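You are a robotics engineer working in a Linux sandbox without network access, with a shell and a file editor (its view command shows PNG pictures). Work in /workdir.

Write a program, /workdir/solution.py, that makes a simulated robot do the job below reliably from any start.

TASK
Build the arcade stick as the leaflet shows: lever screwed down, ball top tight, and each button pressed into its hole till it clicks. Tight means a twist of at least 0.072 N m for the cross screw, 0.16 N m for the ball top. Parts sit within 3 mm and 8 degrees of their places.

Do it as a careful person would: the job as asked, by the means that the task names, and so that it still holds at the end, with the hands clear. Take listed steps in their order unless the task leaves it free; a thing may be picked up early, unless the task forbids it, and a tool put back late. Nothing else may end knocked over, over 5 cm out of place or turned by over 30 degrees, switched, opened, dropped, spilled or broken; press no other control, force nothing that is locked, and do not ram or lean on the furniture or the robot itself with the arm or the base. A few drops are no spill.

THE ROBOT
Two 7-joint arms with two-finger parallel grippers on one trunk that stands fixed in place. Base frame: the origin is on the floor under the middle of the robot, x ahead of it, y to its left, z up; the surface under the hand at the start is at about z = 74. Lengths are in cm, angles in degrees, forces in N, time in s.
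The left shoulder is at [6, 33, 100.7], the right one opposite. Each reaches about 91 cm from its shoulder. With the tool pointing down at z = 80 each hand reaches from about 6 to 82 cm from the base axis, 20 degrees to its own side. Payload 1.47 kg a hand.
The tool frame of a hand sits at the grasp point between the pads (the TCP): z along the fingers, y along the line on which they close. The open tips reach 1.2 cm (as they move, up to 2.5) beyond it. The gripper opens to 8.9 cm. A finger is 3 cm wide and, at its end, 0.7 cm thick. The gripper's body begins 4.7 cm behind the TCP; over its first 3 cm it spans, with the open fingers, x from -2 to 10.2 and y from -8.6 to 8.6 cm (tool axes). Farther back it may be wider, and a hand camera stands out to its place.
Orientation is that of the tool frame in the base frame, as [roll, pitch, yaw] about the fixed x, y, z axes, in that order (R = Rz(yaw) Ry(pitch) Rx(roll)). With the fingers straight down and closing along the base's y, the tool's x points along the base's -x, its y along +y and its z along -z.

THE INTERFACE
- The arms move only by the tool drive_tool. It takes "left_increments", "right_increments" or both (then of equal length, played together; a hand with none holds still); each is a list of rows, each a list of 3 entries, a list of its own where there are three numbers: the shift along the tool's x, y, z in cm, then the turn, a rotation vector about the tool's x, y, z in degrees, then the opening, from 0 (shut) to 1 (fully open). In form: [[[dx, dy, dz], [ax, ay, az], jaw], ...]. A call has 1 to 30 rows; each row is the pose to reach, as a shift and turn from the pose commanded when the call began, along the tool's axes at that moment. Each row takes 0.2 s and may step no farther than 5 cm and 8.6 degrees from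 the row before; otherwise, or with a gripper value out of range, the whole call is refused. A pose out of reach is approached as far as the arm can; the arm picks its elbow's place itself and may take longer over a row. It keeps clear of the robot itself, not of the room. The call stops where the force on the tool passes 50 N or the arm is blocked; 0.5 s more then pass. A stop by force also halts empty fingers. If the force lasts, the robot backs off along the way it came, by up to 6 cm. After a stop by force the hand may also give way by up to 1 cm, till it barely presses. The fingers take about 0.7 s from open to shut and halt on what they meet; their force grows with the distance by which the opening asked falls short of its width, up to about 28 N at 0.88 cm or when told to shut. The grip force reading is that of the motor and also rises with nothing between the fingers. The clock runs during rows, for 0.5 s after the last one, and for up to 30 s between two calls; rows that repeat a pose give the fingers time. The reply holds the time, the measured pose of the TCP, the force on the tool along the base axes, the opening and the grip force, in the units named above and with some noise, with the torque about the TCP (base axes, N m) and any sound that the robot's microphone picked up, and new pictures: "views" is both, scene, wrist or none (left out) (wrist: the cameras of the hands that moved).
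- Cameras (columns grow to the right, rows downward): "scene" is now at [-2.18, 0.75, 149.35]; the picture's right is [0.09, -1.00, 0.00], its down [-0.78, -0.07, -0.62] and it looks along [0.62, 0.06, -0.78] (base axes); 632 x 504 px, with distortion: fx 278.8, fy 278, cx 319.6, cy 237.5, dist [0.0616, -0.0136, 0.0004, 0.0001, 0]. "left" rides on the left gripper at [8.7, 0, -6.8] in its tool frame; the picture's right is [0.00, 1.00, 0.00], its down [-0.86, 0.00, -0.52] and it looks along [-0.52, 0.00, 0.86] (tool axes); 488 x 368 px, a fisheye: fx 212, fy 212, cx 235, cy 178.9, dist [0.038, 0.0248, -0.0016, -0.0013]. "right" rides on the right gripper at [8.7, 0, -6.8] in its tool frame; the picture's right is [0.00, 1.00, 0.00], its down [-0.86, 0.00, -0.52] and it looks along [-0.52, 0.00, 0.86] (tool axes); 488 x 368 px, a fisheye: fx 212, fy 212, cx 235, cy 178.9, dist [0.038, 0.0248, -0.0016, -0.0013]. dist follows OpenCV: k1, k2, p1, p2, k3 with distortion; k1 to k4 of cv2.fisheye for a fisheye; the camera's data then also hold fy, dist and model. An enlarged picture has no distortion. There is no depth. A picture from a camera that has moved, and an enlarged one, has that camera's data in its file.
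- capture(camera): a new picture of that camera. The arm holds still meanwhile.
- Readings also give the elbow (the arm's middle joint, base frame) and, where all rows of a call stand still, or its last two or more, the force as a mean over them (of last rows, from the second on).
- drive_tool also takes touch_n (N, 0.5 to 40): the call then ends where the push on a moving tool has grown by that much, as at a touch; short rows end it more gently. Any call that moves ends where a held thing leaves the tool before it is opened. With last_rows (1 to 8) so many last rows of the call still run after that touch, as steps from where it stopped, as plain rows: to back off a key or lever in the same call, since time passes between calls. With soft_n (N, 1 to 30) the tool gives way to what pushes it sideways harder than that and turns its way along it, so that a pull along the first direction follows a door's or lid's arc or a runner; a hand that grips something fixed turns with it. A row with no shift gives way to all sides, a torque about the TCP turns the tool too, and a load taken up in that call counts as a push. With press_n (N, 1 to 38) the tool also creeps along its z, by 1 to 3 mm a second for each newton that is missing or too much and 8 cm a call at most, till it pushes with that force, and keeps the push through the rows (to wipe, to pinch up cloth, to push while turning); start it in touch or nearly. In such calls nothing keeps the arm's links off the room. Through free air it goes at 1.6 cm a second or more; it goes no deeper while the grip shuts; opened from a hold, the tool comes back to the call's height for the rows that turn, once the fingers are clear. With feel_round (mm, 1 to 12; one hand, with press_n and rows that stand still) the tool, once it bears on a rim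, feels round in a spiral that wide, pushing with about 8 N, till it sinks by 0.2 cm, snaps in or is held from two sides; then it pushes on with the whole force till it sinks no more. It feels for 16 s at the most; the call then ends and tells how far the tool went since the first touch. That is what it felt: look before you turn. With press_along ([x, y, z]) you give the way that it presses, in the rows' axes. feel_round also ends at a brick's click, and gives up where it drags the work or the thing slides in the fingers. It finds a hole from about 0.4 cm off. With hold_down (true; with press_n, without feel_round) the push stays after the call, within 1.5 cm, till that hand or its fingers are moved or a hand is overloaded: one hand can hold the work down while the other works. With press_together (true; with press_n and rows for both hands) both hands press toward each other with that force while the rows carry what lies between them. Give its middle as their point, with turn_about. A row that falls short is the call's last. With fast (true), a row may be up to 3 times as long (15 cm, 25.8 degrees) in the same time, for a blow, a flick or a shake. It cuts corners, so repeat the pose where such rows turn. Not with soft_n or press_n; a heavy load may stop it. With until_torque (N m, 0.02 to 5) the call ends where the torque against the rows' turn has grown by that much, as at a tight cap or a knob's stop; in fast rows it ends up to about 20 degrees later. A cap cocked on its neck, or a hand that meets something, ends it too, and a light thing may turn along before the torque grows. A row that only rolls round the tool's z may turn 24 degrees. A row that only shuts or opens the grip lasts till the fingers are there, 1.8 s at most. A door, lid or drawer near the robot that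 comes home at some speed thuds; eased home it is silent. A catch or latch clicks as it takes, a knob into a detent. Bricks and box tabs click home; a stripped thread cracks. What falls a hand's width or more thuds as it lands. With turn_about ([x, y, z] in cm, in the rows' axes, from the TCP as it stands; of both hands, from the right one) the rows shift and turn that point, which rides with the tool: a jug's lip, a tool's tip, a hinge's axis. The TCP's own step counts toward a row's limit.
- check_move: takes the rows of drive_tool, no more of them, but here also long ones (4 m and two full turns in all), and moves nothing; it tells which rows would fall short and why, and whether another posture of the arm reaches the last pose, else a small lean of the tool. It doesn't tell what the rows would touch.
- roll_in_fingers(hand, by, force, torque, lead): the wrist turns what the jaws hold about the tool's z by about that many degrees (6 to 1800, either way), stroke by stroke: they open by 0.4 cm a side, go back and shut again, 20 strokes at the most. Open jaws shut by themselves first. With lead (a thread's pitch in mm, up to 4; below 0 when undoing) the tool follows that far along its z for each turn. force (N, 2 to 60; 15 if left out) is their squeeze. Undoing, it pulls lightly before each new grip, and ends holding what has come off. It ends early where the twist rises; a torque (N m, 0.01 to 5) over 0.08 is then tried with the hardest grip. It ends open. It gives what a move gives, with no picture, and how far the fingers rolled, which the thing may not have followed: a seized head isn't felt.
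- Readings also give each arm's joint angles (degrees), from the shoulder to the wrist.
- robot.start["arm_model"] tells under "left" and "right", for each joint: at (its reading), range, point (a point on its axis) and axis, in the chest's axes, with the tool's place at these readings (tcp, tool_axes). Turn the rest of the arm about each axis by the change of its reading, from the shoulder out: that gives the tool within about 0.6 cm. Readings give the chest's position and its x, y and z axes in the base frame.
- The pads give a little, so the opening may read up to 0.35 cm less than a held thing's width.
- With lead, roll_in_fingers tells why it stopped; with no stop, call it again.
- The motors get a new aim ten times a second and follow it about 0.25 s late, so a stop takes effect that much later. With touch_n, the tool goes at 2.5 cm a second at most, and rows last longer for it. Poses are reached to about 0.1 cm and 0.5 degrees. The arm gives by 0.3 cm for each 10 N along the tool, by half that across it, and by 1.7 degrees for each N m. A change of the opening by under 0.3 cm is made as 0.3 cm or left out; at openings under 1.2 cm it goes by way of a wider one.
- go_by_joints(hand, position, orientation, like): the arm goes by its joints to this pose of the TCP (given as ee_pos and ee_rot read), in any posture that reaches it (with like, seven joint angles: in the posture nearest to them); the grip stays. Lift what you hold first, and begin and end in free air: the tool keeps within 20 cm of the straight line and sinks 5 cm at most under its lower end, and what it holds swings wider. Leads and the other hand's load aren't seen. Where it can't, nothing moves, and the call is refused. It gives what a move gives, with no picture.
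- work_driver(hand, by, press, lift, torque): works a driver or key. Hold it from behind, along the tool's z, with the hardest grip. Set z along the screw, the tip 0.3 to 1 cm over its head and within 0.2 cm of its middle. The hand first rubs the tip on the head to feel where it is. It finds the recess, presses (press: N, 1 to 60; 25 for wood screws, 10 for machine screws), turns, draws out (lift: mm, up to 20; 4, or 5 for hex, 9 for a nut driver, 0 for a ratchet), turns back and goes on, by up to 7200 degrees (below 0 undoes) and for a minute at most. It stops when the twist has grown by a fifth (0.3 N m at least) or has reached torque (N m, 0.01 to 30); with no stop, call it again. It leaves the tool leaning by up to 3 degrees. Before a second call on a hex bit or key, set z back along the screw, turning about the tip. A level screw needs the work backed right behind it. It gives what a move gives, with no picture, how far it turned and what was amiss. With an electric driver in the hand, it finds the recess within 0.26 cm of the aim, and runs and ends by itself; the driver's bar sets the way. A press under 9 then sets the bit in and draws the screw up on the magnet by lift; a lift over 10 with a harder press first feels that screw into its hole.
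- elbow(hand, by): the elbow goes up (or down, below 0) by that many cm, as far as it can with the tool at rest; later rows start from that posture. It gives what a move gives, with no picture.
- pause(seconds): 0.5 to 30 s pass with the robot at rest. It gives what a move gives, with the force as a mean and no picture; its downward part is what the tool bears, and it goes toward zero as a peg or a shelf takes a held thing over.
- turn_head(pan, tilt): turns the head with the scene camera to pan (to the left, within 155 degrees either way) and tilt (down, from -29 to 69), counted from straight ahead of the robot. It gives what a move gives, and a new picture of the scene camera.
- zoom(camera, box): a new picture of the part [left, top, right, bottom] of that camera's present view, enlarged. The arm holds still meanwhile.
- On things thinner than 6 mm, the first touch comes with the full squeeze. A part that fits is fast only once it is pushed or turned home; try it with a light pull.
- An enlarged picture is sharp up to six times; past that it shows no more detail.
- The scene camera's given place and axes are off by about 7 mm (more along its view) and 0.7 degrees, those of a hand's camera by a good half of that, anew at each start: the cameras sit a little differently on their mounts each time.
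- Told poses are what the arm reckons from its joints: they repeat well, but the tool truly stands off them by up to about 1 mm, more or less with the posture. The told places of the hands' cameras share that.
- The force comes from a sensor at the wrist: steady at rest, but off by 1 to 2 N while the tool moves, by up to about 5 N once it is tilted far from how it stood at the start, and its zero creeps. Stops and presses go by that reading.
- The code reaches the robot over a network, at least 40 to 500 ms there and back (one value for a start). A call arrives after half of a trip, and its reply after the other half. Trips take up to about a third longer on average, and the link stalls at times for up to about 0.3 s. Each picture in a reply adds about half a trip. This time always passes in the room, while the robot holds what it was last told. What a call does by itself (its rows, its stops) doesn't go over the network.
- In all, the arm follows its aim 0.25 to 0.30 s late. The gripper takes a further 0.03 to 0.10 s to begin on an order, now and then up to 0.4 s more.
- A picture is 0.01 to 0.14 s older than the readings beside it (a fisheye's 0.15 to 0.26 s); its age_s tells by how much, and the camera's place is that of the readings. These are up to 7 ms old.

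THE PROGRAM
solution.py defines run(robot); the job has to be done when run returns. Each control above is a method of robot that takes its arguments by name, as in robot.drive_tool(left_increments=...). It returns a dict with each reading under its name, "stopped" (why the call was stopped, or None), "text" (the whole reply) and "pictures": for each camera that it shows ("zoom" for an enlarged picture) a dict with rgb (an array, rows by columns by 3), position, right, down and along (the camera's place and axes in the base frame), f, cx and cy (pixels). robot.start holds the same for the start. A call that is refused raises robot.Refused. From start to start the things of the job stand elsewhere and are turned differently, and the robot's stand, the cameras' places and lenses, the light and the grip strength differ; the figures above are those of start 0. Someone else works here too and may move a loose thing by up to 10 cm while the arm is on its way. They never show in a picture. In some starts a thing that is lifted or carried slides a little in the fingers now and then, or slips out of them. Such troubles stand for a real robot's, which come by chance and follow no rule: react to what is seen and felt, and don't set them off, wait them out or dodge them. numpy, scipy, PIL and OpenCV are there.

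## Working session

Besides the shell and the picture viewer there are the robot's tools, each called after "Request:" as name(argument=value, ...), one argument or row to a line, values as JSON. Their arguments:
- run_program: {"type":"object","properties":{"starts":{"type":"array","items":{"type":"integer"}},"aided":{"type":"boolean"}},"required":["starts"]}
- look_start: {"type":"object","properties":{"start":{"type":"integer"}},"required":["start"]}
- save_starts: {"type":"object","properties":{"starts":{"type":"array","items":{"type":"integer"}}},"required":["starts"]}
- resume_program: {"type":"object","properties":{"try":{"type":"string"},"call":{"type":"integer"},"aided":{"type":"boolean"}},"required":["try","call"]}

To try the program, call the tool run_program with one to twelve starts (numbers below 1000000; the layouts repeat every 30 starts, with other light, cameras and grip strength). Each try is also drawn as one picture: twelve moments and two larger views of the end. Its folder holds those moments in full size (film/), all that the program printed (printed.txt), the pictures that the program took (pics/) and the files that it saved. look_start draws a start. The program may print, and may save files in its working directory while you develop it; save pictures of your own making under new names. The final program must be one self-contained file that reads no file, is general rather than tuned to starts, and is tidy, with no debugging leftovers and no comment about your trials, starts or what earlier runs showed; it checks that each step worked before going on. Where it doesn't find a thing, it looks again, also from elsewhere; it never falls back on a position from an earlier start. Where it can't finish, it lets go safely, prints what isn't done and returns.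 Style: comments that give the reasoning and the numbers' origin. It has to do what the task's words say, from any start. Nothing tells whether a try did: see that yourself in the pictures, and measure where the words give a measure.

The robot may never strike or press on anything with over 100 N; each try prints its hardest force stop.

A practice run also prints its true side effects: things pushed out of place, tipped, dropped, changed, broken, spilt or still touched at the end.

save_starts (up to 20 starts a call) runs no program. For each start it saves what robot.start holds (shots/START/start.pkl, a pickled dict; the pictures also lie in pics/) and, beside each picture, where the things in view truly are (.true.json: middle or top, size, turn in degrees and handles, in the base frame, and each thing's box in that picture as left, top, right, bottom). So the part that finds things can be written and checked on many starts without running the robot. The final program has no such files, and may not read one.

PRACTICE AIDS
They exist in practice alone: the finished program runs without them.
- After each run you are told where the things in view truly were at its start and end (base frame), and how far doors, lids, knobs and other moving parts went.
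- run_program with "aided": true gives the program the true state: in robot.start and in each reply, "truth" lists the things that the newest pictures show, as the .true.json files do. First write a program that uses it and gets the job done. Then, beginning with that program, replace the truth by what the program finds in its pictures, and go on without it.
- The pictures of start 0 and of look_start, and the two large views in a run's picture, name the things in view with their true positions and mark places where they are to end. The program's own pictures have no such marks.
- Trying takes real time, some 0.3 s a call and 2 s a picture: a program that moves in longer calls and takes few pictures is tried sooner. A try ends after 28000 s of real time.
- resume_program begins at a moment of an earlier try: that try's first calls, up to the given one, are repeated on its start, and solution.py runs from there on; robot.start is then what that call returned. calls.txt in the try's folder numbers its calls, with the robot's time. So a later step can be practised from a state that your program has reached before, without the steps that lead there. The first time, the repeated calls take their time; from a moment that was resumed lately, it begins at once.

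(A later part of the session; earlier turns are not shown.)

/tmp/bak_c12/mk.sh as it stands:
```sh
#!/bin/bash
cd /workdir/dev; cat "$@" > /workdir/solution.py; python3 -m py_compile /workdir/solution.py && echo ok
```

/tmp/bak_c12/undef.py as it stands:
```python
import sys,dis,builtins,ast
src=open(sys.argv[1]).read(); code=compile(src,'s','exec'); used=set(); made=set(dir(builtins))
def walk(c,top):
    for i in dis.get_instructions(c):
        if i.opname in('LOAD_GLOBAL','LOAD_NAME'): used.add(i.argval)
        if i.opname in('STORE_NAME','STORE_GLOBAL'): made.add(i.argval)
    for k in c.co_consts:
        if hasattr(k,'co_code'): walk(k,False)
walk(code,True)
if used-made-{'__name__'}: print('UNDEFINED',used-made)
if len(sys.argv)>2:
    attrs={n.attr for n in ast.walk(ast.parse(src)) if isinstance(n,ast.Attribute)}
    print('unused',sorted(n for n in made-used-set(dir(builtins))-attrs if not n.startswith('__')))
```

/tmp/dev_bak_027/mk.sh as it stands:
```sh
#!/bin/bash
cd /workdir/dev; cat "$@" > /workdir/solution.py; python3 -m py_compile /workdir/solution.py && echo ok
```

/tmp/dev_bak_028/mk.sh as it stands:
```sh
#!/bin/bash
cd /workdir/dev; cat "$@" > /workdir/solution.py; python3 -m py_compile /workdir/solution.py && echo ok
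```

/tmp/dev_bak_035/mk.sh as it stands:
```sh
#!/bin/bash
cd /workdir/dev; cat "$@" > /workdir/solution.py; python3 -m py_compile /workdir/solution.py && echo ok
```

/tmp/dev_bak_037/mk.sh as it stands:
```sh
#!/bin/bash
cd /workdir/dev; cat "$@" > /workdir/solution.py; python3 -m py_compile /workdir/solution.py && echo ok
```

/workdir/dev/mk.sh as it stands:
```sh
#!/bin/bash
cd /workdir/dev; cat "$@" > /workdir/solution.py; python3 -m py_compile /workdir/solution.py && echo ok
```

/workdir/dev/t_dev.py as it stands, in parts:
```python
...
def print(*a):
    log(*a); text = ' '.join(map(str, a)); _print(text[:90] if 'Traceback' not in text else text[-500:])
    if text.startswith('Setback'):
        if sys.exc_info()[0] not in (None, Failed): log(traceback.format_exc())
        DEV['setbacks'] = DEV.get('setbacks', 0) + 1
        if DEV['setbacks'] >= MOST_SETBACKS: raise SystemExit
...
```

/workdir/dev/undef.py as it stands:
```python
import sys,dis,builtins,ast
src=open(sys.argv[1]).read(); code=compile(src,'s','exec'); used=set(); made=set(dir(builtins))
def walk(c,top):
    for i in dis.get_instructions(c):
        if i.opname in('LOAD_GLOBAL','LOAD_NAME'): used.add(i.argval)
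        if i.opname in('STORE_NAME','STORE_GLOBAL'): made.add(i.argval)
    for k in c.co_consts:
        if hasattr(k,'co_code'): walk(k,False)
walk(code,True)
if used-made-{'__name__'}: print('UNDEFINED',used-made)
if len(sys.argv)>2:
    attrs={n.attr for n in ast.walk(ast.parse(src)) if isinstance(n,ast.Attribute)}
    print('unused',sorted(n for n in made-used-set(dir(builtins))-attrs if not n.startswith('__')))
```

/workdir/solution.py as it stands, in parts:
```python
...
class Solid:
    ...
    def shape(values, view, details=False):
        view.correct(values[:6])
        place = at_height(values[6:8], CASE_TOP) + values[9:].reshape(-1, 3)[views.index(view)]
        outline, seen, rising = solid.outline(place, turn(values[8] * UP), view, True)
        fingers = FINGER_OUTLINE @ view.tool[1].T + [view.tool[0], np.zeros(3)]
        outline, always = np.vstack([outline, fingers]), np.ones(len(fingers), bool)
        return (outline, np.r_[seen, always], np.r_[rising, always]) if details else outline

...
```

```bash
cd /workdir/dev; ./mk.sh p?_*.py; cd ..; for d in runs/067_* runs/068_*; do echo $d; grep -E "sight . ball|Setback|circle|grip ball|seat|roll|!!|flipped|END" $d/log.txt | cut -c1-125; done
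```

```text
ok
runs/067_start409
[330 1106s]  sight l ball #1 q 0.12 err [17.41  0.5  -0.08] tilt 0.0/84
[330 1106s]  circle None err [16.18 -0.06 -0.09] tilt 0.0/84 0
[330 1106s] Setback: the ball is not where it was.
[442 1298s]  sight l ball #5 q 0.98 err [ 0.   -0.08  0.01] tilt 0.0/84
[446 1304s]  sight l ball #6 q 0.98 err [-0.01 -0.03 -0.02] tilt 0.0/84
[450 1310s]  sight l ball #7 q 1.00 err [ 0.   -0.03  0.  ] tilt 0.0/84
[454 1317s]  sight l ball #8 q 0.98 err [-0.02 -0.1   0.01] tilt 0.0/84
[458 1322s]  sight l ball #9 q 1.00 err [-0.   -0.07  0.01] tilt 0.0/84
[462 1327s]  sight l ball #10 q 0.96 err [ 0.02 -0.07  0.01] tilt 0.0/84
[462 1327s]  circle True err [ 0.02 -0.07  0.01] tilt 85.0/84 105
[467 1343s]  sight l ball #11 q 0.85 err [ 0.    0.02 -0.03] tilt 85.0/84
[470 1350s]  grip ball l lean 45 reach 37 w 3.45 at [41.77 25.28 77.01]
[480 1372s]  sight l ball #12 q 0.98 err [ 0.1   0.1  -0.01] tilt 0.0/0
[484 1378s]  sight l ball #13 q 0.98 err [ 0.03  0.08 -0.02] tilt 0.0/0
[488 1384s]  sight l ball #14 q 0.85 err [-0.05  0.09 -0.02] tilt 0.0/0
[492 1392s]  sight l ball #15 q 0.98 err [-0.    0.03 -0.  ] tilt 0.0/0
[496 1397s]  sight l ball #16 q 0.98 err [ 0.03  0.05 -0.  ] tilt 0.0/0
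[500 1402s]  sight l ball #17 q 0.94 err [ 0.04  0.04 -0.03] tilt 0.0/0
[500 1402s]  circle True err [ 0.04  0.04 -0.03] tilt 0.0/0 0
[504 1410s]  sight l ball #18 q 0.92 err [ 0.02  0.04 -0.01] tilt 0.0/0
[507 1416s]  grip ball l lean 0 reach 37 w 3.35 at [42.05 24.01 77.17]
[520 1498s] roll_in_fingers | None | None None | ['fingers rolled: 1100.0', 'strokes: 7']
[521 1534s] roll_in_fingers | the twist at the wrist rose to the torque asked for | None None | ['fingers rolled: 309.0', 'st
[525 1539s]  seat ball True h 0.06 #21 q 0.85 err [0.03 0.01 0.05] tilt 0.0/0
[525 1539s] END real 1346
runs/068_start409
[330 1548s]  sight l ball #1 q 0.21 err [17.51  0.65 -0.08] tilt 0.0/44
[330 1548s]  circle None err [16.28 -0.06 -0.09] tilt 0.0/44 0
[330 1548s] Setback: the ball is not where it was.
[442 1740s]  sight l ball #5 q 0.94 err [0.02 0.04 0.  ] tilt 0.0/44
[446 1746s]  sight l ball #6 q 0.96 err [ 0.05  0.1  -0.04] tilt 0.0/44
[450 1752s]  sight l ball #7 q 0.88 err [-0.04  0.1  -0.01] tilt 0.0/44
[454 1759s]  sight l ball #8 q 0.96 err [0.04 0.05 0.  ] tilt 0.0/44
[458 1765s]  sight l ball #9 q 0.88 err [ 0.04 -0.04 -0.01] tilt 0.0/44
[462 1770s]  sight l ball #10 q 0.98 err [ 0.06  0.05 -0.02] tilt 0.0/44
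[462 1770s]  circle True err [ 0.06  0.05 -0.02] tilt 0.0/44 0
[466 1778s]  sight l ball #11 q 0.96 err [ 0.01  0.09 -0.01] tilt 0.0/44
[469 1785s]  grip ball l lean 0 reach 37 w 3.35 at [41.97 24.04 77.2 ]
[627 1975s]  sight r ball #36 q 0.94 err [ 0.01  0.02 -0.05] tilt 0.0/44
[630 1982s]  grip ball r lean -40 reach 67 w 3.45 at [40.74 24.24 77.16]
[643 2017s]  sight l ball #37 q 0.98 err [ 0.06 -0.04  0.03] tilt 85.0/84
[646 2023s]  grip ball l lean -40 reach 39 w 3.41 at [43.23 23.21 77.28]
[652 2038s] Setback: the ball would not go in.
[764 2221s]  sight l ball #41 q 0.96 err [-0.05 -0.09  0.06] tilt 0.0/118
[768 2227s]  sight l ball #42 q 0.96 err [-0.03 -0.06  0.05] tilt 0.0/118
[772 2233s]  sight l ball #43 q 1.00 err [-0.06 -0.05  0.02] tilt 0.0/118
[776 2240s]  sight l ball #44 q 0.98 err [-0.04 -0.1   0.03] tilt 0.0/118
[780 2245s]  sight l ball #45 q 0.94 err [-0.04 -0.07  0.06] tilt 0.0/118
[784 2250s]  sight l ball #46 q 0.98 err [-0.02 -0.08  0.03] tilt 0.0/118
[784 2250s]  circle True err [-0.02 -0.08  0.03] tilt 120.0/118 28
[788 2262s]  sight l ball #47 q 0.92 err [-0.04 -0.06  0.05] tilt 120.0/118
[791 2268s]  grip ball l lean 0 reach 37 w 3.45 at [41.65 23.72 77.56]
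[801 2289s]  sight l ball #48 q 0.98 err [-0.01 -0.01 -0.02] tilt 85.0/86
[805 2295s]  sight l ball #49 q 1.00 err [-0.04  0.02  0.  ] tilt 85.0/86
[809 2301s]  sight l ball #50 q 0.98 err [-0.09 -0.02  0.01] tilt 85.0/86
[813 2308s]  sight l ball #51 q 0.83 err [-0.09 -0.12  0.02] tilt 85.0/86
[817 2313s]  sight l ball #52 q 0.98 err [-0.04 -0.05  0.04] tilt 85.0/86
[821 2318s]  sight l ball #53 q 0.90 err [-0.02 -0.02  0.02] tilt 85.0/86
[821 2318s]  circle True err [-0.02 -0.02  0.02] tilt 90.0/86 45
[825 2330s]  sight l ball #54 q 0.98 err [-0.02 -0.05  0.04] tilt 90.0/86
[828 2336s]  grip ball l lean -25 reach 38 w 3.45 at [42.68 24.67 77.44]
[838 2359s]  sight l ball #55 q 0.88 err [ 0.13  0.08 -0.03] tilt 0.0/0
[842 2365s]  sight l ball #56 q 1.00 err [ 0.05  0.05 -0.02] tilt 0.0/0
[846 2371s]  sight l ball #57 q 0.88 err [-0.04  0.04 -0.01] tilt 0.0/0
[850 2379s]  sight l ball #58 q 0.96 err [ 0.02 -0.04  0.02] tilt 0.0/0
[854 2385s]  sight l ball #59 q 1.00 err [ 0.04 -0.04  0.02] tilt 0.0/0
[858 2390s]  sight l ball #60 q 1.00 err [ 0.06 -0.02  0.  ] tilt 0.0/0
[858 2390s]  circle True err [ 0.06 -0.02  0.  ] tilt 0.0/0 0
[863 2401s]  sight l ball #61 q 0.98 err [0.05 0.02 0.02] tilt 0.0/0
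[866 2407s]  grip ball l lean 0 reach 37 w 3.35 at [41.98 23.9  77.17]
[879 2488s] roll_in_fingers | None | None None | ['fingers rolled: 1050.0', 'strokes: 7']
[880 2534s] roll_in_fingers | the twist at the wrist rose to the torque asked for | None None | ['fingers rolled: 363.0', 'st
[884 2538s]  seat ball True h 0.08 #64 q 0.98 err [-0.01 -0.03  0.08] tilt 0.0/0
[884 2538s] END real 1268
```

```bash
cd /workdir/dev; ls extra.py 2>&1; ./mk.sh p?_*.py; python3 undef.py /workdir/solution.py 1; awk 'length($0)>120' /workdir/solution.py | wc -l; grep -c -i -E "trial|debug|TODO|pickle|open\(|imwrite|truth" /workdir/solution.py; md5sum /workdir/solution.py; cp /workdir/solution.py tested_069.py.txt
```

```text
ls: cannot access 'extra.py': No such file or directory
ok
unused ['run']
0
0
170899b1f9a4bf5a34661ae2ab68aa5c  /workdir/solution.py
```

Request:
run_program(
  starts=[412,413,414,415,416,417,418,419,420,421,422,423],
  aided=false,
)

```text
start 412: the program ran to its end; ended at 1620 s after 855 calls; force stops 0; side effects: none; picture: runs/069_start412/film.png
truly, at the start (base frame, cm): arcade stick case middle [59.5, 6.6, 76.6], turned -178.0 degrees; joystick lever middle [64.3, 21.5, 77.7], turned -75.0 degrees; dust washer middle [74.6, 28.9, 76.9], turned -89.0 degrees; ball top middle [73.4, 44.0, 75.7], turned 44.0 degrees; pink push button middle [65.2, -40.4, 75.6], turned -71.0 degrees; white push button middle [61.8, -29.2, 75.6], turned -38.0 degrees; green push button middle [60.5, -10.9, 75.6], turned -127.0 degrees; blue push button middle [69.0, -7.4, 75.6], turned 5.0 degrees; red push button middle [77.9, -33.0, 75.6], turned 73.0 degrees; grey push button middle [41.6, -4.8, 75.6], turned -180.0 degrees; orange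 push button middle [83.9, -27.6, 75.6], turned 159.0 degrees; yellow push button middle [64.1, -22.0, 75.6], turned -179.0 degrees; electric cross screwdriver middle [56.6, 35.9, 89.9], turned -82.0 degrees; way bar (green end pushed in: it drives in; red: o middle [56.2, 35.8, 84.8], slid to 0.5 (shut -0.5, open 0.5); electric cross screwdriver shaft middle [56.7, 35.9, 79.5], turned to -0.0 degrees (shut 0.0, open 360.0); tool block middle [56.7, 35.9, 77.5], turned -82.0 degrees
truly, at the end (base frame, cm): arcade stick case middle [53.4, 5.9, 76.6], turned -176.0 degrees; joystick lever middle [61.5, 6.4, 79.9], turned -176.0 degrees; dust washer middle [61.5, 6.4, 80.0], turned -84.0 degrees; cross screw middle [61.7, 3.0, 79.0], turned -69.0 degrees; ball top middle [61.5, 6.4, 84.3], turned 8.0 degrees; pink push button middle [43.6, 8.1, 78.4], turned -32.0 degrees; white push button middle [50.9, -0.7, 78.4], turned -5.0 degrees; green push button middle [43.5, 3.6, 78.4], turned -122.0 degrees; blue push button middle [51.9, 9.8, 78.4], turned 40.0 degrees; red push button middle [51.6, 5.4, 78.4], turned 108.0 degrees; grey push button middle [46.4, -1.0, 78.4], turned 143.0 degrees; orange push button middle [47.8, 8.3, 78.4], turned -152.0 degrees; yellow push button middle [47.7, 3.9, 78.4], turned -155.0 degrees; electric cross screwdriver middle [56.9, 35.9, 89.9], turned -82.0 degrees; way bar (green end pushed in: it drives in; red: o middle [56.3, 35.9, 84.9], slid to 0.5 (shut -0.5, open 0.5); electric cross screwdriver shaft middle [56.7, 35.9, 79.5], turned to -4582.2 degrees (shut 0.0, open 360.0)
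truly, parts that move: way bar (green end pushed in: it drives in; red: o slides from -5 (shut) to 5 (open) mm: 5 at the start, 5 to 5 on the way, 5 at the end; electric cross screwdriver shaft turns from 0 (shut) to 360 (open) degrees: -0 at the start, -4582.2 to -0 on the way, -4582.2 at the end
Setback: the fingers did not get hold of the first screw.
The arcade stick is built.

start 413: the program ran to its end; ended at 1506 s after 713 calls; force stops 0; side effects: none; picture: runs/069_start413/film.png
truly, at the start (base frame, cm): arcade stick case middle [49.8, -0.6, 76.6], turned 6.0 degrees; joystick lever middle [53.9, 23.3, 77.7], turned -74.0 degrees; dust washer middle [69.0, 25.5, 76.9], turned -89.0 degrees; ball top middle [71.8, 37.2, 75.7], turned -142.0 degrees; pink push button middle [58.0, -16.3, 75.6], turned -59.0 degrees; white push button middle [87.7, -28.7, 75.6], turned -152.0 degrees; green push button middle [60.0, -24.6, 75.6], turned 21.0 degrees; blue push button middle [52.3, -27.9, 75.6], turned 0.0 degrees; red push button middle [72.5, -8.2, 75.6], turned 125.0 degrees; grey push button middle [64.4, -15.1, 75.6], turned 132.0 degrees; orange push button middle [71.8, 4.1, 75.6], turned 163.0 degrees; yellow push button middle [46.2, -31.0, 75.6], turned 97.0 degrees; electric cross screwdriver middle [59.0, 35.8, 89.9], turned -67.0 degrees; way bar (green end pushed in: it drives in; red: o middle [58.5, 35.6, 84.8], slid to 0.5 (shut -0.5, open 0.5); electric cross screwdriver shaft middle [59.0, 35.8, 79.5], turned to -0.0 degrees (shut 0.0, open 360.0); tool block middle [59.0, 35.8, 77.5], turned -67.0 degrees
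truly, at the end (base frame, cm): arcade stick case middle [49.8, -0.6, 76.6], turned 6.0 degrees; joystick lever middle [41.7, -1.3, 79.9], turned -174.0 degrees; dust washer middle [41.7, -1.4, 80.0], turned -97.0 degrees; ball top middle [41.7, -1.3, 84.3], turned -54.0 degrees; pink push button middle [59.7, -2.3, 78.4], turned -114.0 degrees; white push button middle [52.1, 6.1, 78.4], turned 122.0 degrees; green push button middle [59.6, 2.1, 78.4], turned 44.0 degrees; blue push button middle [51.4, -4.4, 78.4], turned 81.0 degrees; red push button middle [51.6, 0.0, 78.4], turned 134.0 degrees; grey push button middle [56.6, 6.6, 78.4], turned 153.0 degrees; orange push button middle [55.5, -2.8, 78.4], turned -159.0 degrees; yellow push button middle [55.4, 1.6, 78.4], turned 149.0 degrees; electric cross screwdriver middle [59.2, 36.0, 89.9], turned -68.0 degrees; way bar (green end pushed in: it drives in; red: o middle [58.6, 35.7, 84.9], slid to 0.5 (shut -0.5, open 0.5); electric cross screwdriver shaft middle [59.0, 35.8, 79.5], turned to -4668.6 degrees (shut 0.0, open 360.0); tool block middle [59.0, 35.8, 77.5], turned -67.0 degrees
truly, parts that move: way bar (green end pushed in: it drives in; red: o slides from -5 (shut) to 5 (open) mm: 5 at the start, 5 to 5 on the way, 5 at the end; electric cross screwdriver shaft turns from 0 (shut) to 360 (open) degrees: -0 at the start, -4668.6 to -0 on the way, -4668.6 at the end
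The arcade stick is built.

start 414: the program ran to its end; ended at 1530 s after 891 calls; force stops 0; side effects: none; picture: runs/069_start414/film.png
truly, at the start (base frame, cm): arcade stick case middle [59.9, 7.9, 76.6], turned 84.0 degrees; joystick lever middle [60.1, 35.6, 77.7], turned -69.0 degrees; dust washer middle [70.0, 35.9, 76.9], turned -90.0 degrees; ball top middle [76.1, 35.9, 75.7], turned 104.0 degrees; pink push button middle [81.8, -24.0, 75.6], turned -63.0 degrees; white push button middle [50.3, -12.4, 75.6], turned 101.0 degrees; green push button middle [55.2, -34.3, 75.6], turned 69.0 degrees; blue push button middle [57.9, -20.6, 75.6], turned 43.0 degrees; red push button middle [46.9, -29.2, 75.6], turned -175.0 degrees; grey push button middle [43.2, -14.1, 75.6], turned 92.0 degrees; orange push button middle [63.7, -13.3, 75.6], turned 115.0 degrees; yellow push button middle [70.1, -17.8, 75.6], turned -49.0 degrees; electric cross screwdriver middle [45.8, 41.3, 89.9], turned -101.0 degrees; way bar (green end pushed in: it drives in; red: o middle [45.4, 41.4, 84.8], slid to 0.5 (shut -0.5, open 0.5); electric cross screwdriver shaft middle [45.9, 41.3, 79.5], turned to -0.0 degrees (shut 0.0, open 360.0); tool block middle [45.9, 41.3, 77.5], turned -101.0 degrees
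truly, at the end (base frame, cm): arcade stick case middle [58.0, 8.1, 76.6], turned 78.0 degrees; joystick lever middle [56.3, 0.2, 79.9], turned -102.0 degrees; dust washer middle [56.3, 0.2, 80.0], turned -86.0 degrees; cross screw middle [59.6, -0.5, 79.0], turned 51.0 degrees; ball top middle [56.3, 0.2, 84.3], turned 84.0 degrees; pink push button middle [62.7, 17.0, 78.4], turned -27.0 degrees; white push button middle [52.3, 12.3, 78.4], turned 120.0 degrees; green push button middle [58.5, 18.2, 78.4], turned 115.0 degrees; blue push button middle [62.2, 8.5, 78.4], turned 44.0 degrees; red push button middle [58.0, 10.0, 78.4], turned -143.0 degrees; grey push button middle [53.3, 16.7, 78.4], turned 122.0 degrees; orange push button middle [61.8, 12.8, 78.4], turned 133.0 degrees; yellow push button middle [57.6, 14.1, 78.4], turned 1.0 degrees; electric cross screwdriver middle [46.0, 41.2, 89.9], turned -101.0 degrees; way bar (green end pushed in: it drives in; red: o middle [45.4, 41.3, 84.9], slid to 0.5 (shut -0.5, open 0.5); electric cross screwdriver shaft middle [45.8, 41.3, 79.5], turned to -4683.6 degrees (shut 0.0, open 360.0)
truly, parts that move: way bar (green end pushed in: it drives in; red: o slides from -5 (shut) to 5 (open) mm: 5 at the start, 5 to 5 on the way, 5 at the end; electric cross screwdriver shaft turns from 0 (shut) to 360 (open) degrees: -0 at the start, -4683.6 to -0 on the way, -4683.6 at the end
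Setback: the lever has slipped out of the fingers.
The arcade stick is built.

start 415: the program ran to its end; ended at 1256 s after 762 calls; force stops 0; side effects: none; picture: runs/069_start415/film.png
truly, at the start (base frame, cm): arcade stick case middle [50.8, 5.0, 76.6], turned -158.0 degrees; joystick lever middle [59.6, 33.3, 77.7], turned -45.0 degrees; dust washer middle [75.1, 34.7, 76.9], turned -70.0 degrees; ball top middle [68.9, 48.7, 75.7], turned 104.0 degrees; pink push button middle [31.6, -12.9, 75.6], turned -44.0 degrees; white push button middle [77.0, -7.6, 75.6], turned 14.0 degrees; green push button middle [55.8, -25.1, 75.6], turned 16.0 degrees; blue push button middle [68.0, -17.6, 75.6], turned 2.0 degrees; red push button middle [55.8, -15.1, 75.6], turned -129.0 degrees; grey push button middle [64.3, -26.7, 75.6], turned -109.0 degrees; orange push button middle [71.3, -5.5, 75.6], turned 6.0 degrees; yellow push button middle [85.7, -19.4, 75.6], turned -166.0 degrees; electric cross screwdriver middle [44.9, 29.7, 89.9], turned -67.0 degrees; way bar (green end pushed in: it drives in; red: o middle [44.5, 29.5, 84.8], slid to 0.5 (shut -0.5, open 0.5); electric cross screwdriver shaft middle [45.0, 29.7, 79.5], turned to -0.0 degrees (shut 0.0, open 360.0); tool block middle [45.0, 29.7, 77.5], turned -67.0 degrees
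truly, at the end (base frame, cm): arcade stick case middle [50.8, 5.0, 76.6], turned -158.0 degrees; joystick lever middle [58.3, 8.0, 79.9], turned -158.0 degrees; dust washer middle [58.3, 8.0, 80.0], turned -76.0 degrees; cross screw middle [59.6, 4.9, 79.0], turned 40.0 degrees; ball top middle [58.3, 8.0, 84.3], turned 73.0 degrees; pink push button middle [40.9, 4.0, 78.4], turned -37.0 degrees; white push button middle [50.5, -2.0, 78.4], turned 66.0 degrees; green push button middle [42.2, -0.2, 78.4], turned 40.0 degrees; blue push button middle [48.2, 8.3, 78.4], turned 57.0 degrees; red push button middle [49.3, 4.0, 78.4], turned -107.0 degrees; grey push button middle [46.3, -3.7, 78.4], turned -76.0 degrees; orange push button middle [44.8, 5.6, 78.4], turned 40.0 degrees; yellow push button middle [46.1, 1.4, 78.4], turned -124.0 degrees; electric cross screwdriver middle [45.1, 29.6, 89.9], turned -67.0 degrees; way bar (green end pushed in: it drives in; red: o middle [44.6, 29.5, 84.9], slid to 0.5 (shut -0.5, open 0.5); electric cross screwdriver shaft middle [44.9, 29.7, 79.5], turned to -4674.5 degrees (shut 0.0, open 360.0)
truly, parts that move: way bar (green end pushed in: it drives in; red: o slides from -5 (shut) to 5 (open) mm: 5 at the start, 5 to 5 on the way, 5 at the end; electric cross screwdriver shaft turns from 0 (shut) to 360 (open) degrees: -0 at the start, -4674.5 to -0 on the way, -4674.5 at the end
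Setback: the white has slipped out of the fingers.
The arcade stick is built.

start 416: the program ran to its end; ended at 1264 s after 705 calls; force stops 0; side effects: none; picture: runs/069_start416/film.png
truly, at the start (base frame, cm): arcade stick case middle [51.0, 11.4, 76.6], turned 160.0 degrees; joystick lever middle [55.6, 29.8, 77.7], turned -95.0 degrees; dust washer middle [74.6, 36.0, 76.9], turned -107.0 degrees; ball top middle [78.2, 44.6, 75.7], turned 110.0 degrees; pink push button middle [68.1, -23.6, 75.6], turned -170.0 degrees; white push button middle [68.9, -18.3, 75.6], turned 115.0 degrees; green push button middle [44.5, -16.4, 75.6], turned 157.0 degrees; blue push button middle [73.9, 10.6, 75.6], turned 62.0 degrees; red push button middle [79.2, -29.5, 75.6], turned 59.0 degrees; grey push button middle [56.3, -8.0, 75.6], turned 28.0 degrees; orange push button middle [56.8, -35.5, 75.6], turned 157.0 degrees; yellow push button middle [72.5, -11.7, 75.6], turned 9.0 degrees; electric cross screwdriver middle [53.2, 39.7, 89.9], turned -96.0 degrees; way bar (green end pushed in: it drives in; red: o middle [52.8, 39.7, 84.8], slid to 0.5 (shut -0.5, open 0.5); electric cross screwdriver shaft middle [53.3, 39.7, 79.5], turned to -0.0 degrees (shut 0.0, open 360.0); tool block middle [53.3, 39.7, 77.5], turned -96.0 degrees
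truly, at the end (base frame, cm): arcade stick case middle [51.0, 11.5, 76.6], turned 161.0 degrees; joystick lever middle [58.6, 8.7, 79.9], turned 160.0 degrees; dust washer middle [58.6, 8.7, 80.0], turned -172.0 degrees; ball top middle [58.6, 8.7, 84.3], turned 104.0 degrees; pink push button middle [42.9, 17.3, 78.4], turned -71.0 degrees; white push button middle [46.1, 6.4, 78.4], turned 105.0 degrees; green push button middle [41.1, 13.3, 78.4], turned -160.0 degrees; blue push button middle [51.2, 15.6, 78.4], turned 105.0 degrees; red push button middle [49.2, 11.7, 78.4], turned 102.0 degrees; grey push button middle [41.8, 7.9, 78.4], turned -6.0 degrees; orange push button middle [46.9, 15.9, 78.4], turned 179.0 degrees; yellow push button middle [45.0, 11.9, 78.4], turned 0.0 degrees; electric cross screwdriver middle [53.1, 39.6, 89.9], turned -96.0 degrees; way bar (green end pushed in: it drives in; red: o middle [52.5, 39.7, 84.9], slid to 0.5 (shut -0.5, open 0.5); electric cross screwdriver shaft middle [52.9, 39.7, 79.5], turned to -4731.4 degrees (shut 0.0, open 360.0); tool block middle [52.9, 39.7, 77.5], turned -96.0 degrees
truly, parts that move: way bar (green end pushed in: it drives in; red: o slides from -5 (shut) to 5 (open) mm: 5 at the start, 5 to 5 on the way, 5 at the end; electric cross screwdriver shaft turns from 0 (shut) to 360 (open) degrees: -0 at the start, -4731.4 to -0 on the way, -4731.4 at the end
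The arcade stick is built.

start 417: the program ran to its end; ended at 1372 s after 824 calls; force stops 0; side effects: none; picture: runs/069_start417/film.png
truly, at the start (base frame, cm): arcade stick case middle [53.7, 1.2, 76.6], turned -15.0 degrees; joystick lever middle [86.0, 31.2, 77.7], turned -26.0 degrees; dust washer middle [64.7, 24.9, 76.9], turned -87.0 degrees; cross screw middle [47.2, 18.3, 74.3], turned 91.0 degrees; ball top middle [69.2, 40.9, 75.7], turned -14.0 degrees; pink push button middle [74.4, -26.2, 75.6], turned 52.0 degrees; white push button middle [62.2, -27.4, 75.6], turned -73.0 degrees; green push button middle [63.5, -20.7, 75.6], turned -108.0 degrees; blue push button middle [46.9, -15.9, 75.6], turned -102.0 degrees; red push button middle [74.5, 0.5, 75.6], turned 157.0 degrees; grey push button middle [71.0, -15.5, 75.6], turned 119.0 degrees; orange push button middle [74.2, 17.8, 75.6], turned 37.0 degrees; yellow push button middle [54.5, -16.9, 75.6], turned 175.0 degrees; electric cross screwdriver middle [47.1, 30.6, 89.9], turned -117.0 degrees; way bar (green end pushed in: it drives in; red: o middle [46.7, 30.8, 84.8], slid to 0.5 (shut -0.5, open 0.5); electric cross screwdriver shaft middle [47.2, 30.6, 79.5], turned to -0.0 degrees (shut 0.0, open 360.0)
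truly, at the end (base frame, cm): arcade stick case middle [53.7, 1.2, 76.6], turned -15.0 degrees; joystick lever middle [45.9, 3.4, 79.9], turned -15.0 degrees; dust washer middle [45.9, 3.4, 80.0], turned -87.0 degrees; ball top middle [45.9, 3.4, 84.3], turned -38.0 degrees; pink push button middle [62.3, -4.0, 78.4], turned 82.0 degrees; white push button middle [58.3, 6.6, 78.4], turned -15.0 degrees; green push button middle [63.8, 0.1, 78.4], turned -105.0 degrees; blue push button middle [53.8, -3.0, 78.4], turned -75.0 degrees; red push button middle [55.6, 1.1, 78.4], turned 160.0 degrees; grey push button middle [62.6, 5.4, 78.4], turned 116.0 degrees; orange push button middle [58.2, -2.9, 78.4], turned -35.0 degrees; yellow push button middle [59.7, 1.2, 78.4], turned -170.0 degrees; electric cross screwdriver middle [47.5, 30.6, 89.9], turned -117.0 degrees; way bar (green end pushed in: it drives in; red: o middle [46.9, 30.8, 84.9], slid to 0.5 (shut -0.5, open 0.5); electric cross screwdriver shaft middle [47.2, 30.6, 79.5], turned to -4611.1 degrees (shut 0.0, open 360.0); tool block middle [47.2, 30.6, 77.5], turned -117.0 degrees
truly, parts that move: way bar (green end pushed in: it drives in; red: o slides from -5 (shut) to 5 (open) mm: 5 at the start, 5 to 5 on the way, 5 at the end; electric cross screwdriver shaft turns from 0 (shut) to 360 (open) degrees: -0 at the start, -4611.1 to -0 on the way, -4611.1 at the end
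Setback: the lever is not where it was.
The arcade stick is built.

start 418: the program ran to its end; ended at 1200 s after 712 calls; force stops 0; side effects: none; picture: runs/069_start418/film.png
truly, at the start (base frame, cm): arcade stick case middle [68.3, -1.2, 76.6], turned 6.0 degrees; joystick lever middle [70.3, 14.6, 77.7], turned 108.0 degrees; dust washer middle [80.0, 20.9, 76.9], turned -90.0 degrees; ball top middle [59.1, 15.5, 75.7], turned -173.0 degrees; pink push button middle [68.9, -25.6, 75.6], turned -103.0 degrees; white push button middle [76.4, -52.8, 75.6], turned 135.0 degrees; green push button middle [54.1, -29.5, 75.6], turned 160.0 degrees; blue push button middle [62.4, -53.2, 75.6], turned -4.0 degrees; red push button middle [62.0, -25.9, 75.6], turned -6.0 degrees; grey push button middle [84.4, -41.0, 75.6], turned 161.0 degrees; orange push button middle [74.4, -33.5, 75.6], turned 15.0 degrees; yellow push button middle [60.1, -19.6, 75.6], turned -143.0 degrees; electric cross screwdriver middle [63.8, 27.4, 89.9], turned -88.0 degrees; way bar (green end pushed in: it drives in; red: o middle [63.3, 27.4, 84.8], slid to 0.5 (shut -0.5, open 0.5); electric cross screwdriver shaft middle [63.9, 27.4, 79.5], turned to -0.0 degrees (shut 0.0, open 360.0)
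truly, at the end (base frame, cm): arcade stick case middle [58.2, -6.2, 76.6], turned 4.0 degrees; joystick lever middle [50.1, -6.7, 79.9], turned 4.0 degrees; dust washer middle [50.1, -6.8, 80.0], turned -175.0 degrees; ball top middle [50.1, -6.7, 84.3], turned -165.0 degrees; pink push button middle [68.0, -8.3, 78.4], turned -142.0 degrees; white push button middle [60.7, 0.4, 78.4], turned -174.0 degrees; green push button middle [68.0, -3.8, 78.4], turned 178.0 degrees; blue push button middle [59.7, -10.1, 78.4], turned 84.0 degrees; red push button middle [60.0, -5.7, 78.4], turned 11.0 degrees; grey push button middle [65.2, 0.8, 78.4], turned -165.0 degrees; orange push button middle [63.8, -8.6, 78.4], turned 34.0 degrees; yellow push button middle [63.8, -4.2, 78.4], turned -66.0 degrees; electric cross screwdriver middle [64.0, 27.5, 89.9], turned -88.0 degrees
truly, parts that move: way bar (green end pushed in: it drives in; red: o slides from -5 (shut) to 5 (open) mm: 5 at the start, 5 to 5 on the way, 5 at the end; electric cross screwdriver shaft turns from 0 (shut) to 360 (open) degrees: -0 at the start, -4591.5 to -0 on the way, -4591.5 at the end
The arcade stick is built.

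start 419: the program ran to its end; ended at 1693 s after 850 calls; force stops 0; side effects: none; picture: runs/069_start419/film.png
truly, at the start (base frame, cm): arcade stick case middle [67.2, 10.7, 76.6], turned 0.0 degrees; joystick lever middle [62.5, 25.6, 77.7], turned -60.0 degrees; dust washer middle [71.8, 32.1, 76.9], turned -92.0 degrees; cross screw middle [49.0, 22.6, 74.3], turned -147.0 degrees; ball top middle [70.4, 40.5, 75.7], turned -93.0 degrees; pink push button middle [70.6, -19.6, 75.6], turned -97.0 degrees; white push button middle [66.9, -34.7, 75.6], turned -137.0 degrees; green push button middle [77.9, -23.5, 75.6], turned 32.0 degrees; blue push button middle [59.8, -26.0, 75.6], turned -31.0 degrees; red push button middle [52.1, -18.7, 75.6], turned 11.0 degrees; grey push button middle [43.3, -20.1, 75.6], turned 126.0 degrees; orange push button middle [46.7, -2.9, 75.6], turned -108.0 degrees; yellow push button middle [63.4, -17.8, 75.6], turned -61.0 degrees; electric cross screwdriver middle [56.4, 37.4, 89.9], turned -82.0 degrees; way bar (green end pushed in: it drives in; red: o middle [55.9, 37.3, 84.8], slid to 0.5 (shut -0.5, open 0.5); electric cross screwdriver shaft middle [56.5, 37.4, 79.5], turned to -0.0 degrees (shut 0.0, open 360.0)
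truly, at the end (base frame, cm): arcade stick case middle [60.0, 10.8, 76.6], turned -2.0 degrees; joystick lever middle [51.9, 11.2, 79.9], turned 178.0 degrees; dust washer middle [51.9, 11.2, 80.0], turned -76.0 degrees; ball top middle [51.9, 11.2, 84.3], turned -49.0 degrees; pink push button middle [69.5, 7.7, 78.4], turned -84.0 degrees; white push button middle [63.2, 17.1, 78.4], turned -92.0 degrees; green push button middle [70.0, 12.1, 78.4], turned 46.0 degrees; blue push button middle [61.1, 6.8, 78.4], turned 34.0 degrees; red push button middle [61.8, 11.2, 78.4], turned 41.0 degrees; grey push button middle [67.7, 17.0, 78.4], turned 174.0 degrees; orange push button middle [65.3, 7.8, 78.4], turned -111.0 degrees; yellow push button middle [65.8, 12.2, 78.4], turned -36.0 degrees; electric cross screwdriver middle [56.6, 37.6, 89.9], turned -83.0 degrees; way bar (green end pushed in: it drives in; red: o middle [56.0, 37.5, 84.9], slid to 0.5 (shut -0.5, open 0.5); electric cross screwdriver shaft middle [56.3, 37.4, 79.5], turned to -4608.0 degrees (shut 0.0, open 360.0); tool block middle [56.3, 37.4, 77.5], turned -82.0 degrees
truly, parts that move: way bar (green end pushed in: it drives in; red: o slides from -5 (shut) to 5 (open) mm: 5 at the start, 5 to 5 on the way, 5 at the end; electric cross screwdriver shaft turns from 0 (shut) to 360 (open) degrees: -0 at the start, -4608 to -0 on the way, -4608 at the end
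Setback: the first screw is not where it was.
The arcade stick is built.

start 420: the program ran to its end; ended at 1257 s after 720 calls; force stops 0; side effects: none; picture: runs/069_start420/film.png
truly, at the start (base frame, cm): arcade stick case middle [61.6, 5.7, 76.6], turned -86.0 degrees; joystick lever middle [62.6, 28.3, 77.7], turned 163.0 degrees; dust washer middle [72.0, 35.7, 76.9], turned -77.0 degrees; ball top middle [64.5, 48.1, 75.7], turned 39.0 degrees; pink push button middle [58.5, -22.4, 75.6], turned -158.0 degrees; white push button middle [49.9, -30.6, 75.6], turned 36.0 degrees; green push button middle [44.4, -28.3, 75.6], turned -104.0 degrees; blue push button middle [65.8, -30.8, 75.6], turned 95.0 degrees; red push button middle [59.2, -15.6, 75.6], turned -159.0 degrees; grey push button middle [47.9, 3.4, 75.6], turned -169.0 degrees; orange push button middle [42.8, 8.7, 75.6], turned 72.0 degrees; yellow push button middle [71.3, -28.5, 75.6], turned 162.0 degrees; electric cross screwdriver middle [51.3, 38.6, 89.9], turned -76.0 degrees; way bar (green end pushed in: it drives in; red: o middle [50.8, 38.5, 84.8], slid to 0.5 (shut -0.5, open 0.5); electric cross screwdriver shaft middle [51.4, 38.6, 79.5], turned to -0.0 degrees (shut 0.0, open 360.0); tool block middle [51.4, 38.6, 77.5], turned -76.0 degrees
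truly, at the end (base frame, cm): arcade stick case middle [59.4, 4.9, 76.6], turned -83.0 degrees; joystick lever middle [58.5, 13.0, 79.9], turned 97.0 degrees; dust washer middle [58.5, 12.9, 80.0], turned -84.0 degrees; ball top middle [58.5, 13.0, 84.3], turned 7.0 degrees; pink push button middle [57.9, -5.0, 78.4], turned -137.0 degrees; white push button middle [66.2, 2.7, 78.4], turned 72.0 degrees; green push button middle [62.3, -4.8, 78.4], turned -21.0 degrees; blue push button middle [55.6, 3.2, 78.4], turned 105.0 degrees; red push button middle [60.1, 3.1, 78.4], turned -136.0 degrees; grey push button middle [66.8, -1.7, 78.4], turned 162.0 degrees; orange push button middle [57.4, -0.9, 78.4], turned 76.0 degrees; yellow push button middle [61.8, -0.7, 78.4], turned 124.0 degrees; electric cross screwdriver middle [51.4, 38.6, 89.9], turned -75.0 degrees; way bar (green end pushed in: it drives in; red: o middle [50.9, 38.5, 84.9], slid to 0.5 (shut -0.5, open 0.5); electric cross screwdriver shaft middle [51.3, 38.6, 79.5], turned to -4679.2 degrees (shut 0.0, open 360.0); tool block middle [51.3, 38.6, 77.5], turned -76.0 degrees
truly, parts that move: way bar (green end pushed in: it drives in; red: o slides from -5 (shut) to 5 (open) mm: 5 at the start, 5 to 5 on the way, 5 at the end; electric cross screwdriver shaft turns from 0 (shut) to 360 (open) degrees: -0 at the start, -4679.2 to -0 on the way, -4679.2 at the end
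The arcade stick is built.

start 421: the program ran to its end; ended at 1196 s after 663 calls; force stops 0; side effects: none; picture: runs/069_start421/film.png
truly, at the start (base frame, cm): arcade stick case middle [48.1, 11.7, 76.6], turned -100.0 degrees; joystick lever middle [69.7, 12.2, 77.7], turned 155.0 degrees; dust washer middle [77.9, 33.6, 76.9], turned -77.0 degrees; ball top middle [75.6, 46.8, 75.7], turned -118.0 degrees; pink push button middle [70.0, 0.9, 75.6], turned 74.0 degrees; white push button middle [79.2, -12.1, 75.6], turned -159.0 degrees; green push button middle [58.8, -30.3, 75.6], turned 168.0 degrees; blue push button middle [61.9, -14.4, 75.6], turned 21.0 degrees; red push button middle [49.6, -23.2, 75.6], turned 162.0 degrees; grey push button middle [73.4, -4.5, 75.6], turned 170.0 degrees; orange push button middle [78.6, 13.1, 75.6], turned -114.0 degrees; yellow push button middle [69.3, -19.6, 75.6], turned 121.0 degrees; electric cross screwdriver middle [46.0, 41.4, 89.9], turned -122.0 degrees; way bar (green end pushed in: it drives in; red: o middle [45.6, 41.7, 84.8], slid to 0.5 (shut -0.5, open 0.5); electric cross screwdriver shaft middle [46.1, 41.4, 79.5], turned to -0.0 degrees (shut 0.0, open 360.0); tool block middle [46.1, 41.4, 77.5], turned -122.0 degrees
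truly, at the end (base frame, cm): arcade stick case middle [48.0, 11.8, 76.6], turned -100.0 degrees; joystick lever middle [49.5, 19.8, 79.9], turned 80.0 degrees; dust washer middle [49.6, 19.8, 80.0], turned -72.0 degrees; ball top middle [49.5, 19.8, 84.3], turned -135.0 degrees; pink push button middle [43.7, 2.8, 78.4], turned 81.0 degrees; white push button middle [53.8, 7.8, 78.4], turned -137.0 degrees; green push button middle [47.9, 1.7, 78.4], turned -96.0 degrees; blue push button middle [43.9, 11.3, 78.4], turned -1.0 degrees; red push button middle [48.1, 10.0, 78.4], turned -160.0 degrees; grey push button middle [53.1, 3.3, 78.4], turned -150.0 degrees; orange push button middle [44.4, 6.9, 78.4], turned -139.0 degrees; yellow push button middle [48.6, 5.8, 78.4], turned -160.0 degrees; electric cross screwdriver middle [46.3, 41.4, 89.9], turned -122.0 degrees; way bar (green end pushed in: it drives in; red: o middle [45.8, 41.7, 84.9], slid to 0.5 (shut -0.5, open 0.5); electric cross screwdriver shaft middle [46.1, 41.4, 79.5], turned to -4691.4 degrees (shut 0.0, open 360.0); tool block middle [46.1, 41.4, 77.5], turned -122.0 degrees
truly, parts that move: way bar (green end pushed in: it drives in; red: o slides from -5 (shut) to 5 (open) mm: 5 at the start, 5 to 5 on the way, 5 at the end; electric cross screwdriver shaft turns from 0 (shut) to 360 (open) degrees: -0 at the start, -4691.4 to -0 on the way, -4691.4 at the end
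The arcade stick is built.

start 422: the program ran to its end; ended at 1418 s after 863 calls; force stops 0; side effects: none; picture: runs/069_start422/film.png
truly, at the start (base frame, cm): arcade stick case middle [62.3, 7.8, 76.6], turned -89.0 degrees; joystick lever middle [38.1, 21.0, 77.7], turned 82.0 degrees; dust washer middle [60.7, 35.5, 76.9], turned -92.0 degrees; ball top middle [73.8, 49.9, 75.7], turned 94.0 degrees; pink push button middle [75.8, 9.8, 75.6], turned -180.0 degrees; white push button middle [74.4, -27.1, 75.6], turned 127.0 degrees; green push button middle [40.6, -9.7, 75.6], turned 108.0 degrees; blue push button middle [53.5, -17.5, 75.6], turned 113.0 degrees; red push button middle [46.3, 10.1, 75.6], turned 86.0 degrees; grey push button middle [56.0, -31.5, 75.6], turned 68.0 degrees; orange push button middle [65.3, -16.0, 75.6], turned 163.0 degrees; yellow push button middle [56.6, -24.6, 75.6], turned 90.0 degrees; electric cross screwdriver middle [48.9, 42.9, 89.9], turned -75.0 degrees; way bar (green end pushed in: it drives in; red: o middle [48.4, 42.8, 84.8], slid to 0.5 (shut -0.5, open 0.5); electric cross screwdriver shaft middle [49.0, 42.9, 79.5], turned to -0.0 degrees (shut 0.0, open 360.0); tool block middle [49.0, 42.9, 77.5], turned -75.0 degrees
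truly, at the end (base frame, cm): arcade stick case middle [59.1, 7.2, 76.6], turned -84.0 degrees; joystick lever middle [58.3, 15.2, 79.9], turned 96.0 degrees; dust washer middle [58.2, 15.2, 80.0], turned 176.0 degrees; ball top middle [58.3, 15.2, 84.3], turned 56.0 degrees; pink push button middle [57.4, -2.7, 78.4], turned 154.0 degrees; white push button middle [65.8, 4.9, 78.4], turned 143.0 degrees; green push button middle [61.8, -2.6, 78.4], turned 98.0 degrees; blue push button middle [55.2, 5.5, 78.4], turned 106.0 degrees; red push button middle [59.7, 5.4, 78.4], turned 93.0 degrees; grey push button middle [66.3, 0.4, 78.4], turned 146.0 degrees; orange push button middle [56.9, 1.5, 78.4], turned -173.0 degrees; yellow push button middle [61.3, 1.6, 78.4], turned 37.0 degrees; electric cross screwdriver middle [49.2, 43.1, 89.9], turned -75.0 degrees; way bar (green end pushed in: it drives in; red: o middle [48.6, 42.9, 84.9], slid to 0.5 (shut -0.5, open 0.5); electric cross screwdriver shaft middle [48.9, 43.0, 79.5], turned to -4701.2 degrees (shut 0.0, open 360.0); tool block middle [48.9, 42.9, 77.5], turned -75.0 degrees
truly, parts that move: way bar (green end pushed in: it drives in; red: o slides from -5 (shut) to 5 (open) mm: 5 at the start, 5 to 5 on the way, 5 at the end; electric cross screwdriver shaft turns from 0 (shut) to 360 (open) degrees: -0 at the start, -4701.2 to -0 on the way, -4701.2 at the end
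Setback: the first screw has slipped out of the fingers.
The arcade stick is built.

start 423: the program ran to its end; ended at 1472 s after 892 calls; force stops 0; side effects: none; picture: runs/069_start423/film.png
truly, at the start (base frame, cm): arcade stick case middle [62.5, 3.0, 76.6], turned -90.0 degrees; joystick lever middle [46.5, 16.1, 77.7], turned -92.0 degrees; dust washer middle [65.8, 35.1, 76.9], turned -88.0 degrees; ball top middle [52.7, 23.0, 75.7], turned 91.0 degrees; pink push button middle [51.8, -16.7, 75.6], turned -2.0 degrees; white push button middle [75.8, -24.9, 75.6], turned 92.0 degrees; green push button middle [41.2, -12.2, 75.6], turned 25.0 degrees; blue push button middle [76.6, 11.4, 75.6], turned -56.0 degrees; red push button middle [75.4, 1.1, 75.6], turned 11.0 degrees; grey push button middle [61.4, -39.7, 75.6], turned -126.0 degrees; orange push button middle [67.6, -24.2, 75.6], turned 106.0 degrees; yellow push button middle [55.4, -32.7, 75.6], turned -44.0 degrees; electric cross screwdriver middle [55.0, 32.9, 89.9], turned -120.0 degrees; way bar (green end pushed in: it drives in; red: o middle [54.6, 33.1, 84.8], slid to 0.5 (shut -0.5, open 0.5); electric cross screwdriver shaft middle [55.1, 32.9, 79.5], turned to -0.0 degrees (shut 0.0, open 360.0); tool block middle [55.1, 32.8, 77.5], turned -120.0 degrees
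truly, at the end (base frame, cm): arcade stick case middle [59.1, 3.5, 76.6], turned -86.0 degrees; joystick lever middle [58.6, 11.6, 79.9], turned -87.0 degrees; dust washer middle [58.6, 11.6, 80.0], turned -75.0 degrees; ball top middle [58.6, 11.6, 84.3], turned 172.0 degrees; pink push button middle [57.0, -6.3, 78.4], turned 22.0 degrees; white push button middle [65.7, 1.0, 78.4], turned 127.0 degrees; green push button middle [61.4, -6.3, 78.4], turned 14.0 degrees; blue push button middle [55.2, 2.0, 78.4], turned -69.0 degrees; red push button middle [59.6, 1.8, 78.4], turned 16.0 degrees; grey push button middle [66.0, -3.5, 78.4], turned -47.0 degrees; orange push button middle [56.7, -2.1, 78.4], turned 125.0 degrees; yellow push button middle [61.1, -2.2, 78.4], turned -88.0 degrees; electric cross screwdriver middle [55.4, 32.8, 89.9], turned -120.0 degrees; way bar (green end pushed in: it drives in; red: o middle [54.8, 33.1, 84.9], slid to 0.5 (shut -0.5, open 0.5); electric cross screwdriver shaft middle [55.1, 32.9, 79.5], turned to -4834.6 degrees (shut 0.0, open 360.0); tool block middle [55.0, 32.9, 77.5], turned -120.0 degrees
truly, parts that move: way bar (green end pushed in: it drives in; red: o slides from -5 (shut) to 5 (open) mm: 5 at the start, 5 to 5 on the way, 5 at the end; electric cross screwdriver shaft turns from 0 (shut) to 360 (open) degrees: -0 at the start, -4834.6 to -0 on the way, -4834.6 at the end
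Setback: the second screw has slipped out of the fingers.
The arcade stick is built.
```

```bash
cd /workdir; md5sum solution.py; wc solution.py; ls runs | grep 069; ls runs/069_start412 runs/069_start412/film; tail -5 runs/069_start412/printed.txt
```

```text
170899b1f9a4bf5a34661ae2ab68aa5c  solution.py
  2610  18329 141533 solution.py
069_start412
069_start413
069_start414
069_start415
069_start416
069_start417
069_start418
069_start419
069_start420
069_start421
069_start422
069_start423
runs/069_start412:
calls.txt
film
film.png
pics
printed.txt
solution.py

runs/069_start412/film:
00_0s.png
01_49s.png
02_97s.png
03_140s.png
04_231s.png
05_366s.png
06_571s.png
07_745s.png
08_922s.png
09_1085s.png
10_1357s.png
11_1620s.png
Setback: the fingers did not get hold of the first screw.
The arcade stick is built.
```

```bash
cd /workdir; python3 -c "
import cv2, glob, numpy as np
ims=[]
for s in range(412,424):
    f=sorted(glob.glob(f'runs/069_start{s}/film/*.png'))[-1]
    im=cv2.imread(f); print(f, im.shape)
    im=cv2.resize(im,(480,int(480*im.shape[0]/im.shape[1])))
    cv2.putText(im,str(s),(5,20),0,0.7,(0,255,255),2)
    ims.append(im)
g=np.vstack([np.hstack(ims[i*4:i*4+4]) for i in range(3)])
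cv2.imwrite('dev/end069.png',g)
"; cmp solution.py runs/069_start423/solution.py && echo same
```

```text
runs/069_start412/film/11_1620s.png (400, 640, 3)
runs/069_start413/film/11_1506s.png (400, 640, 3)
runs/069_start414/film/11_1530s.png (400, 640, 3)
runs/069_start415/film/11_1256s.png (400, 640, 3)
runs/069_start416/film/11_1264s.png (400, 640, 3)
runs/069_start417/film/11_1372s.png (400, 640, 3)
runs/069_start418/film/11_1200s.png (400, 640, 3)
runs/069_start419/film/11_1693s.png (400, 640, 3)
runs/069_start420/film/11_1257s.png (400, 640, 3)
runs/069_start421/film/11_1196s.png (400, 640, 3)
runs/069_start422/film/11_1418s.png (400, 640, 3)
runs/069_start423/film/11_1472s.png (400, 640, 3)
same
```

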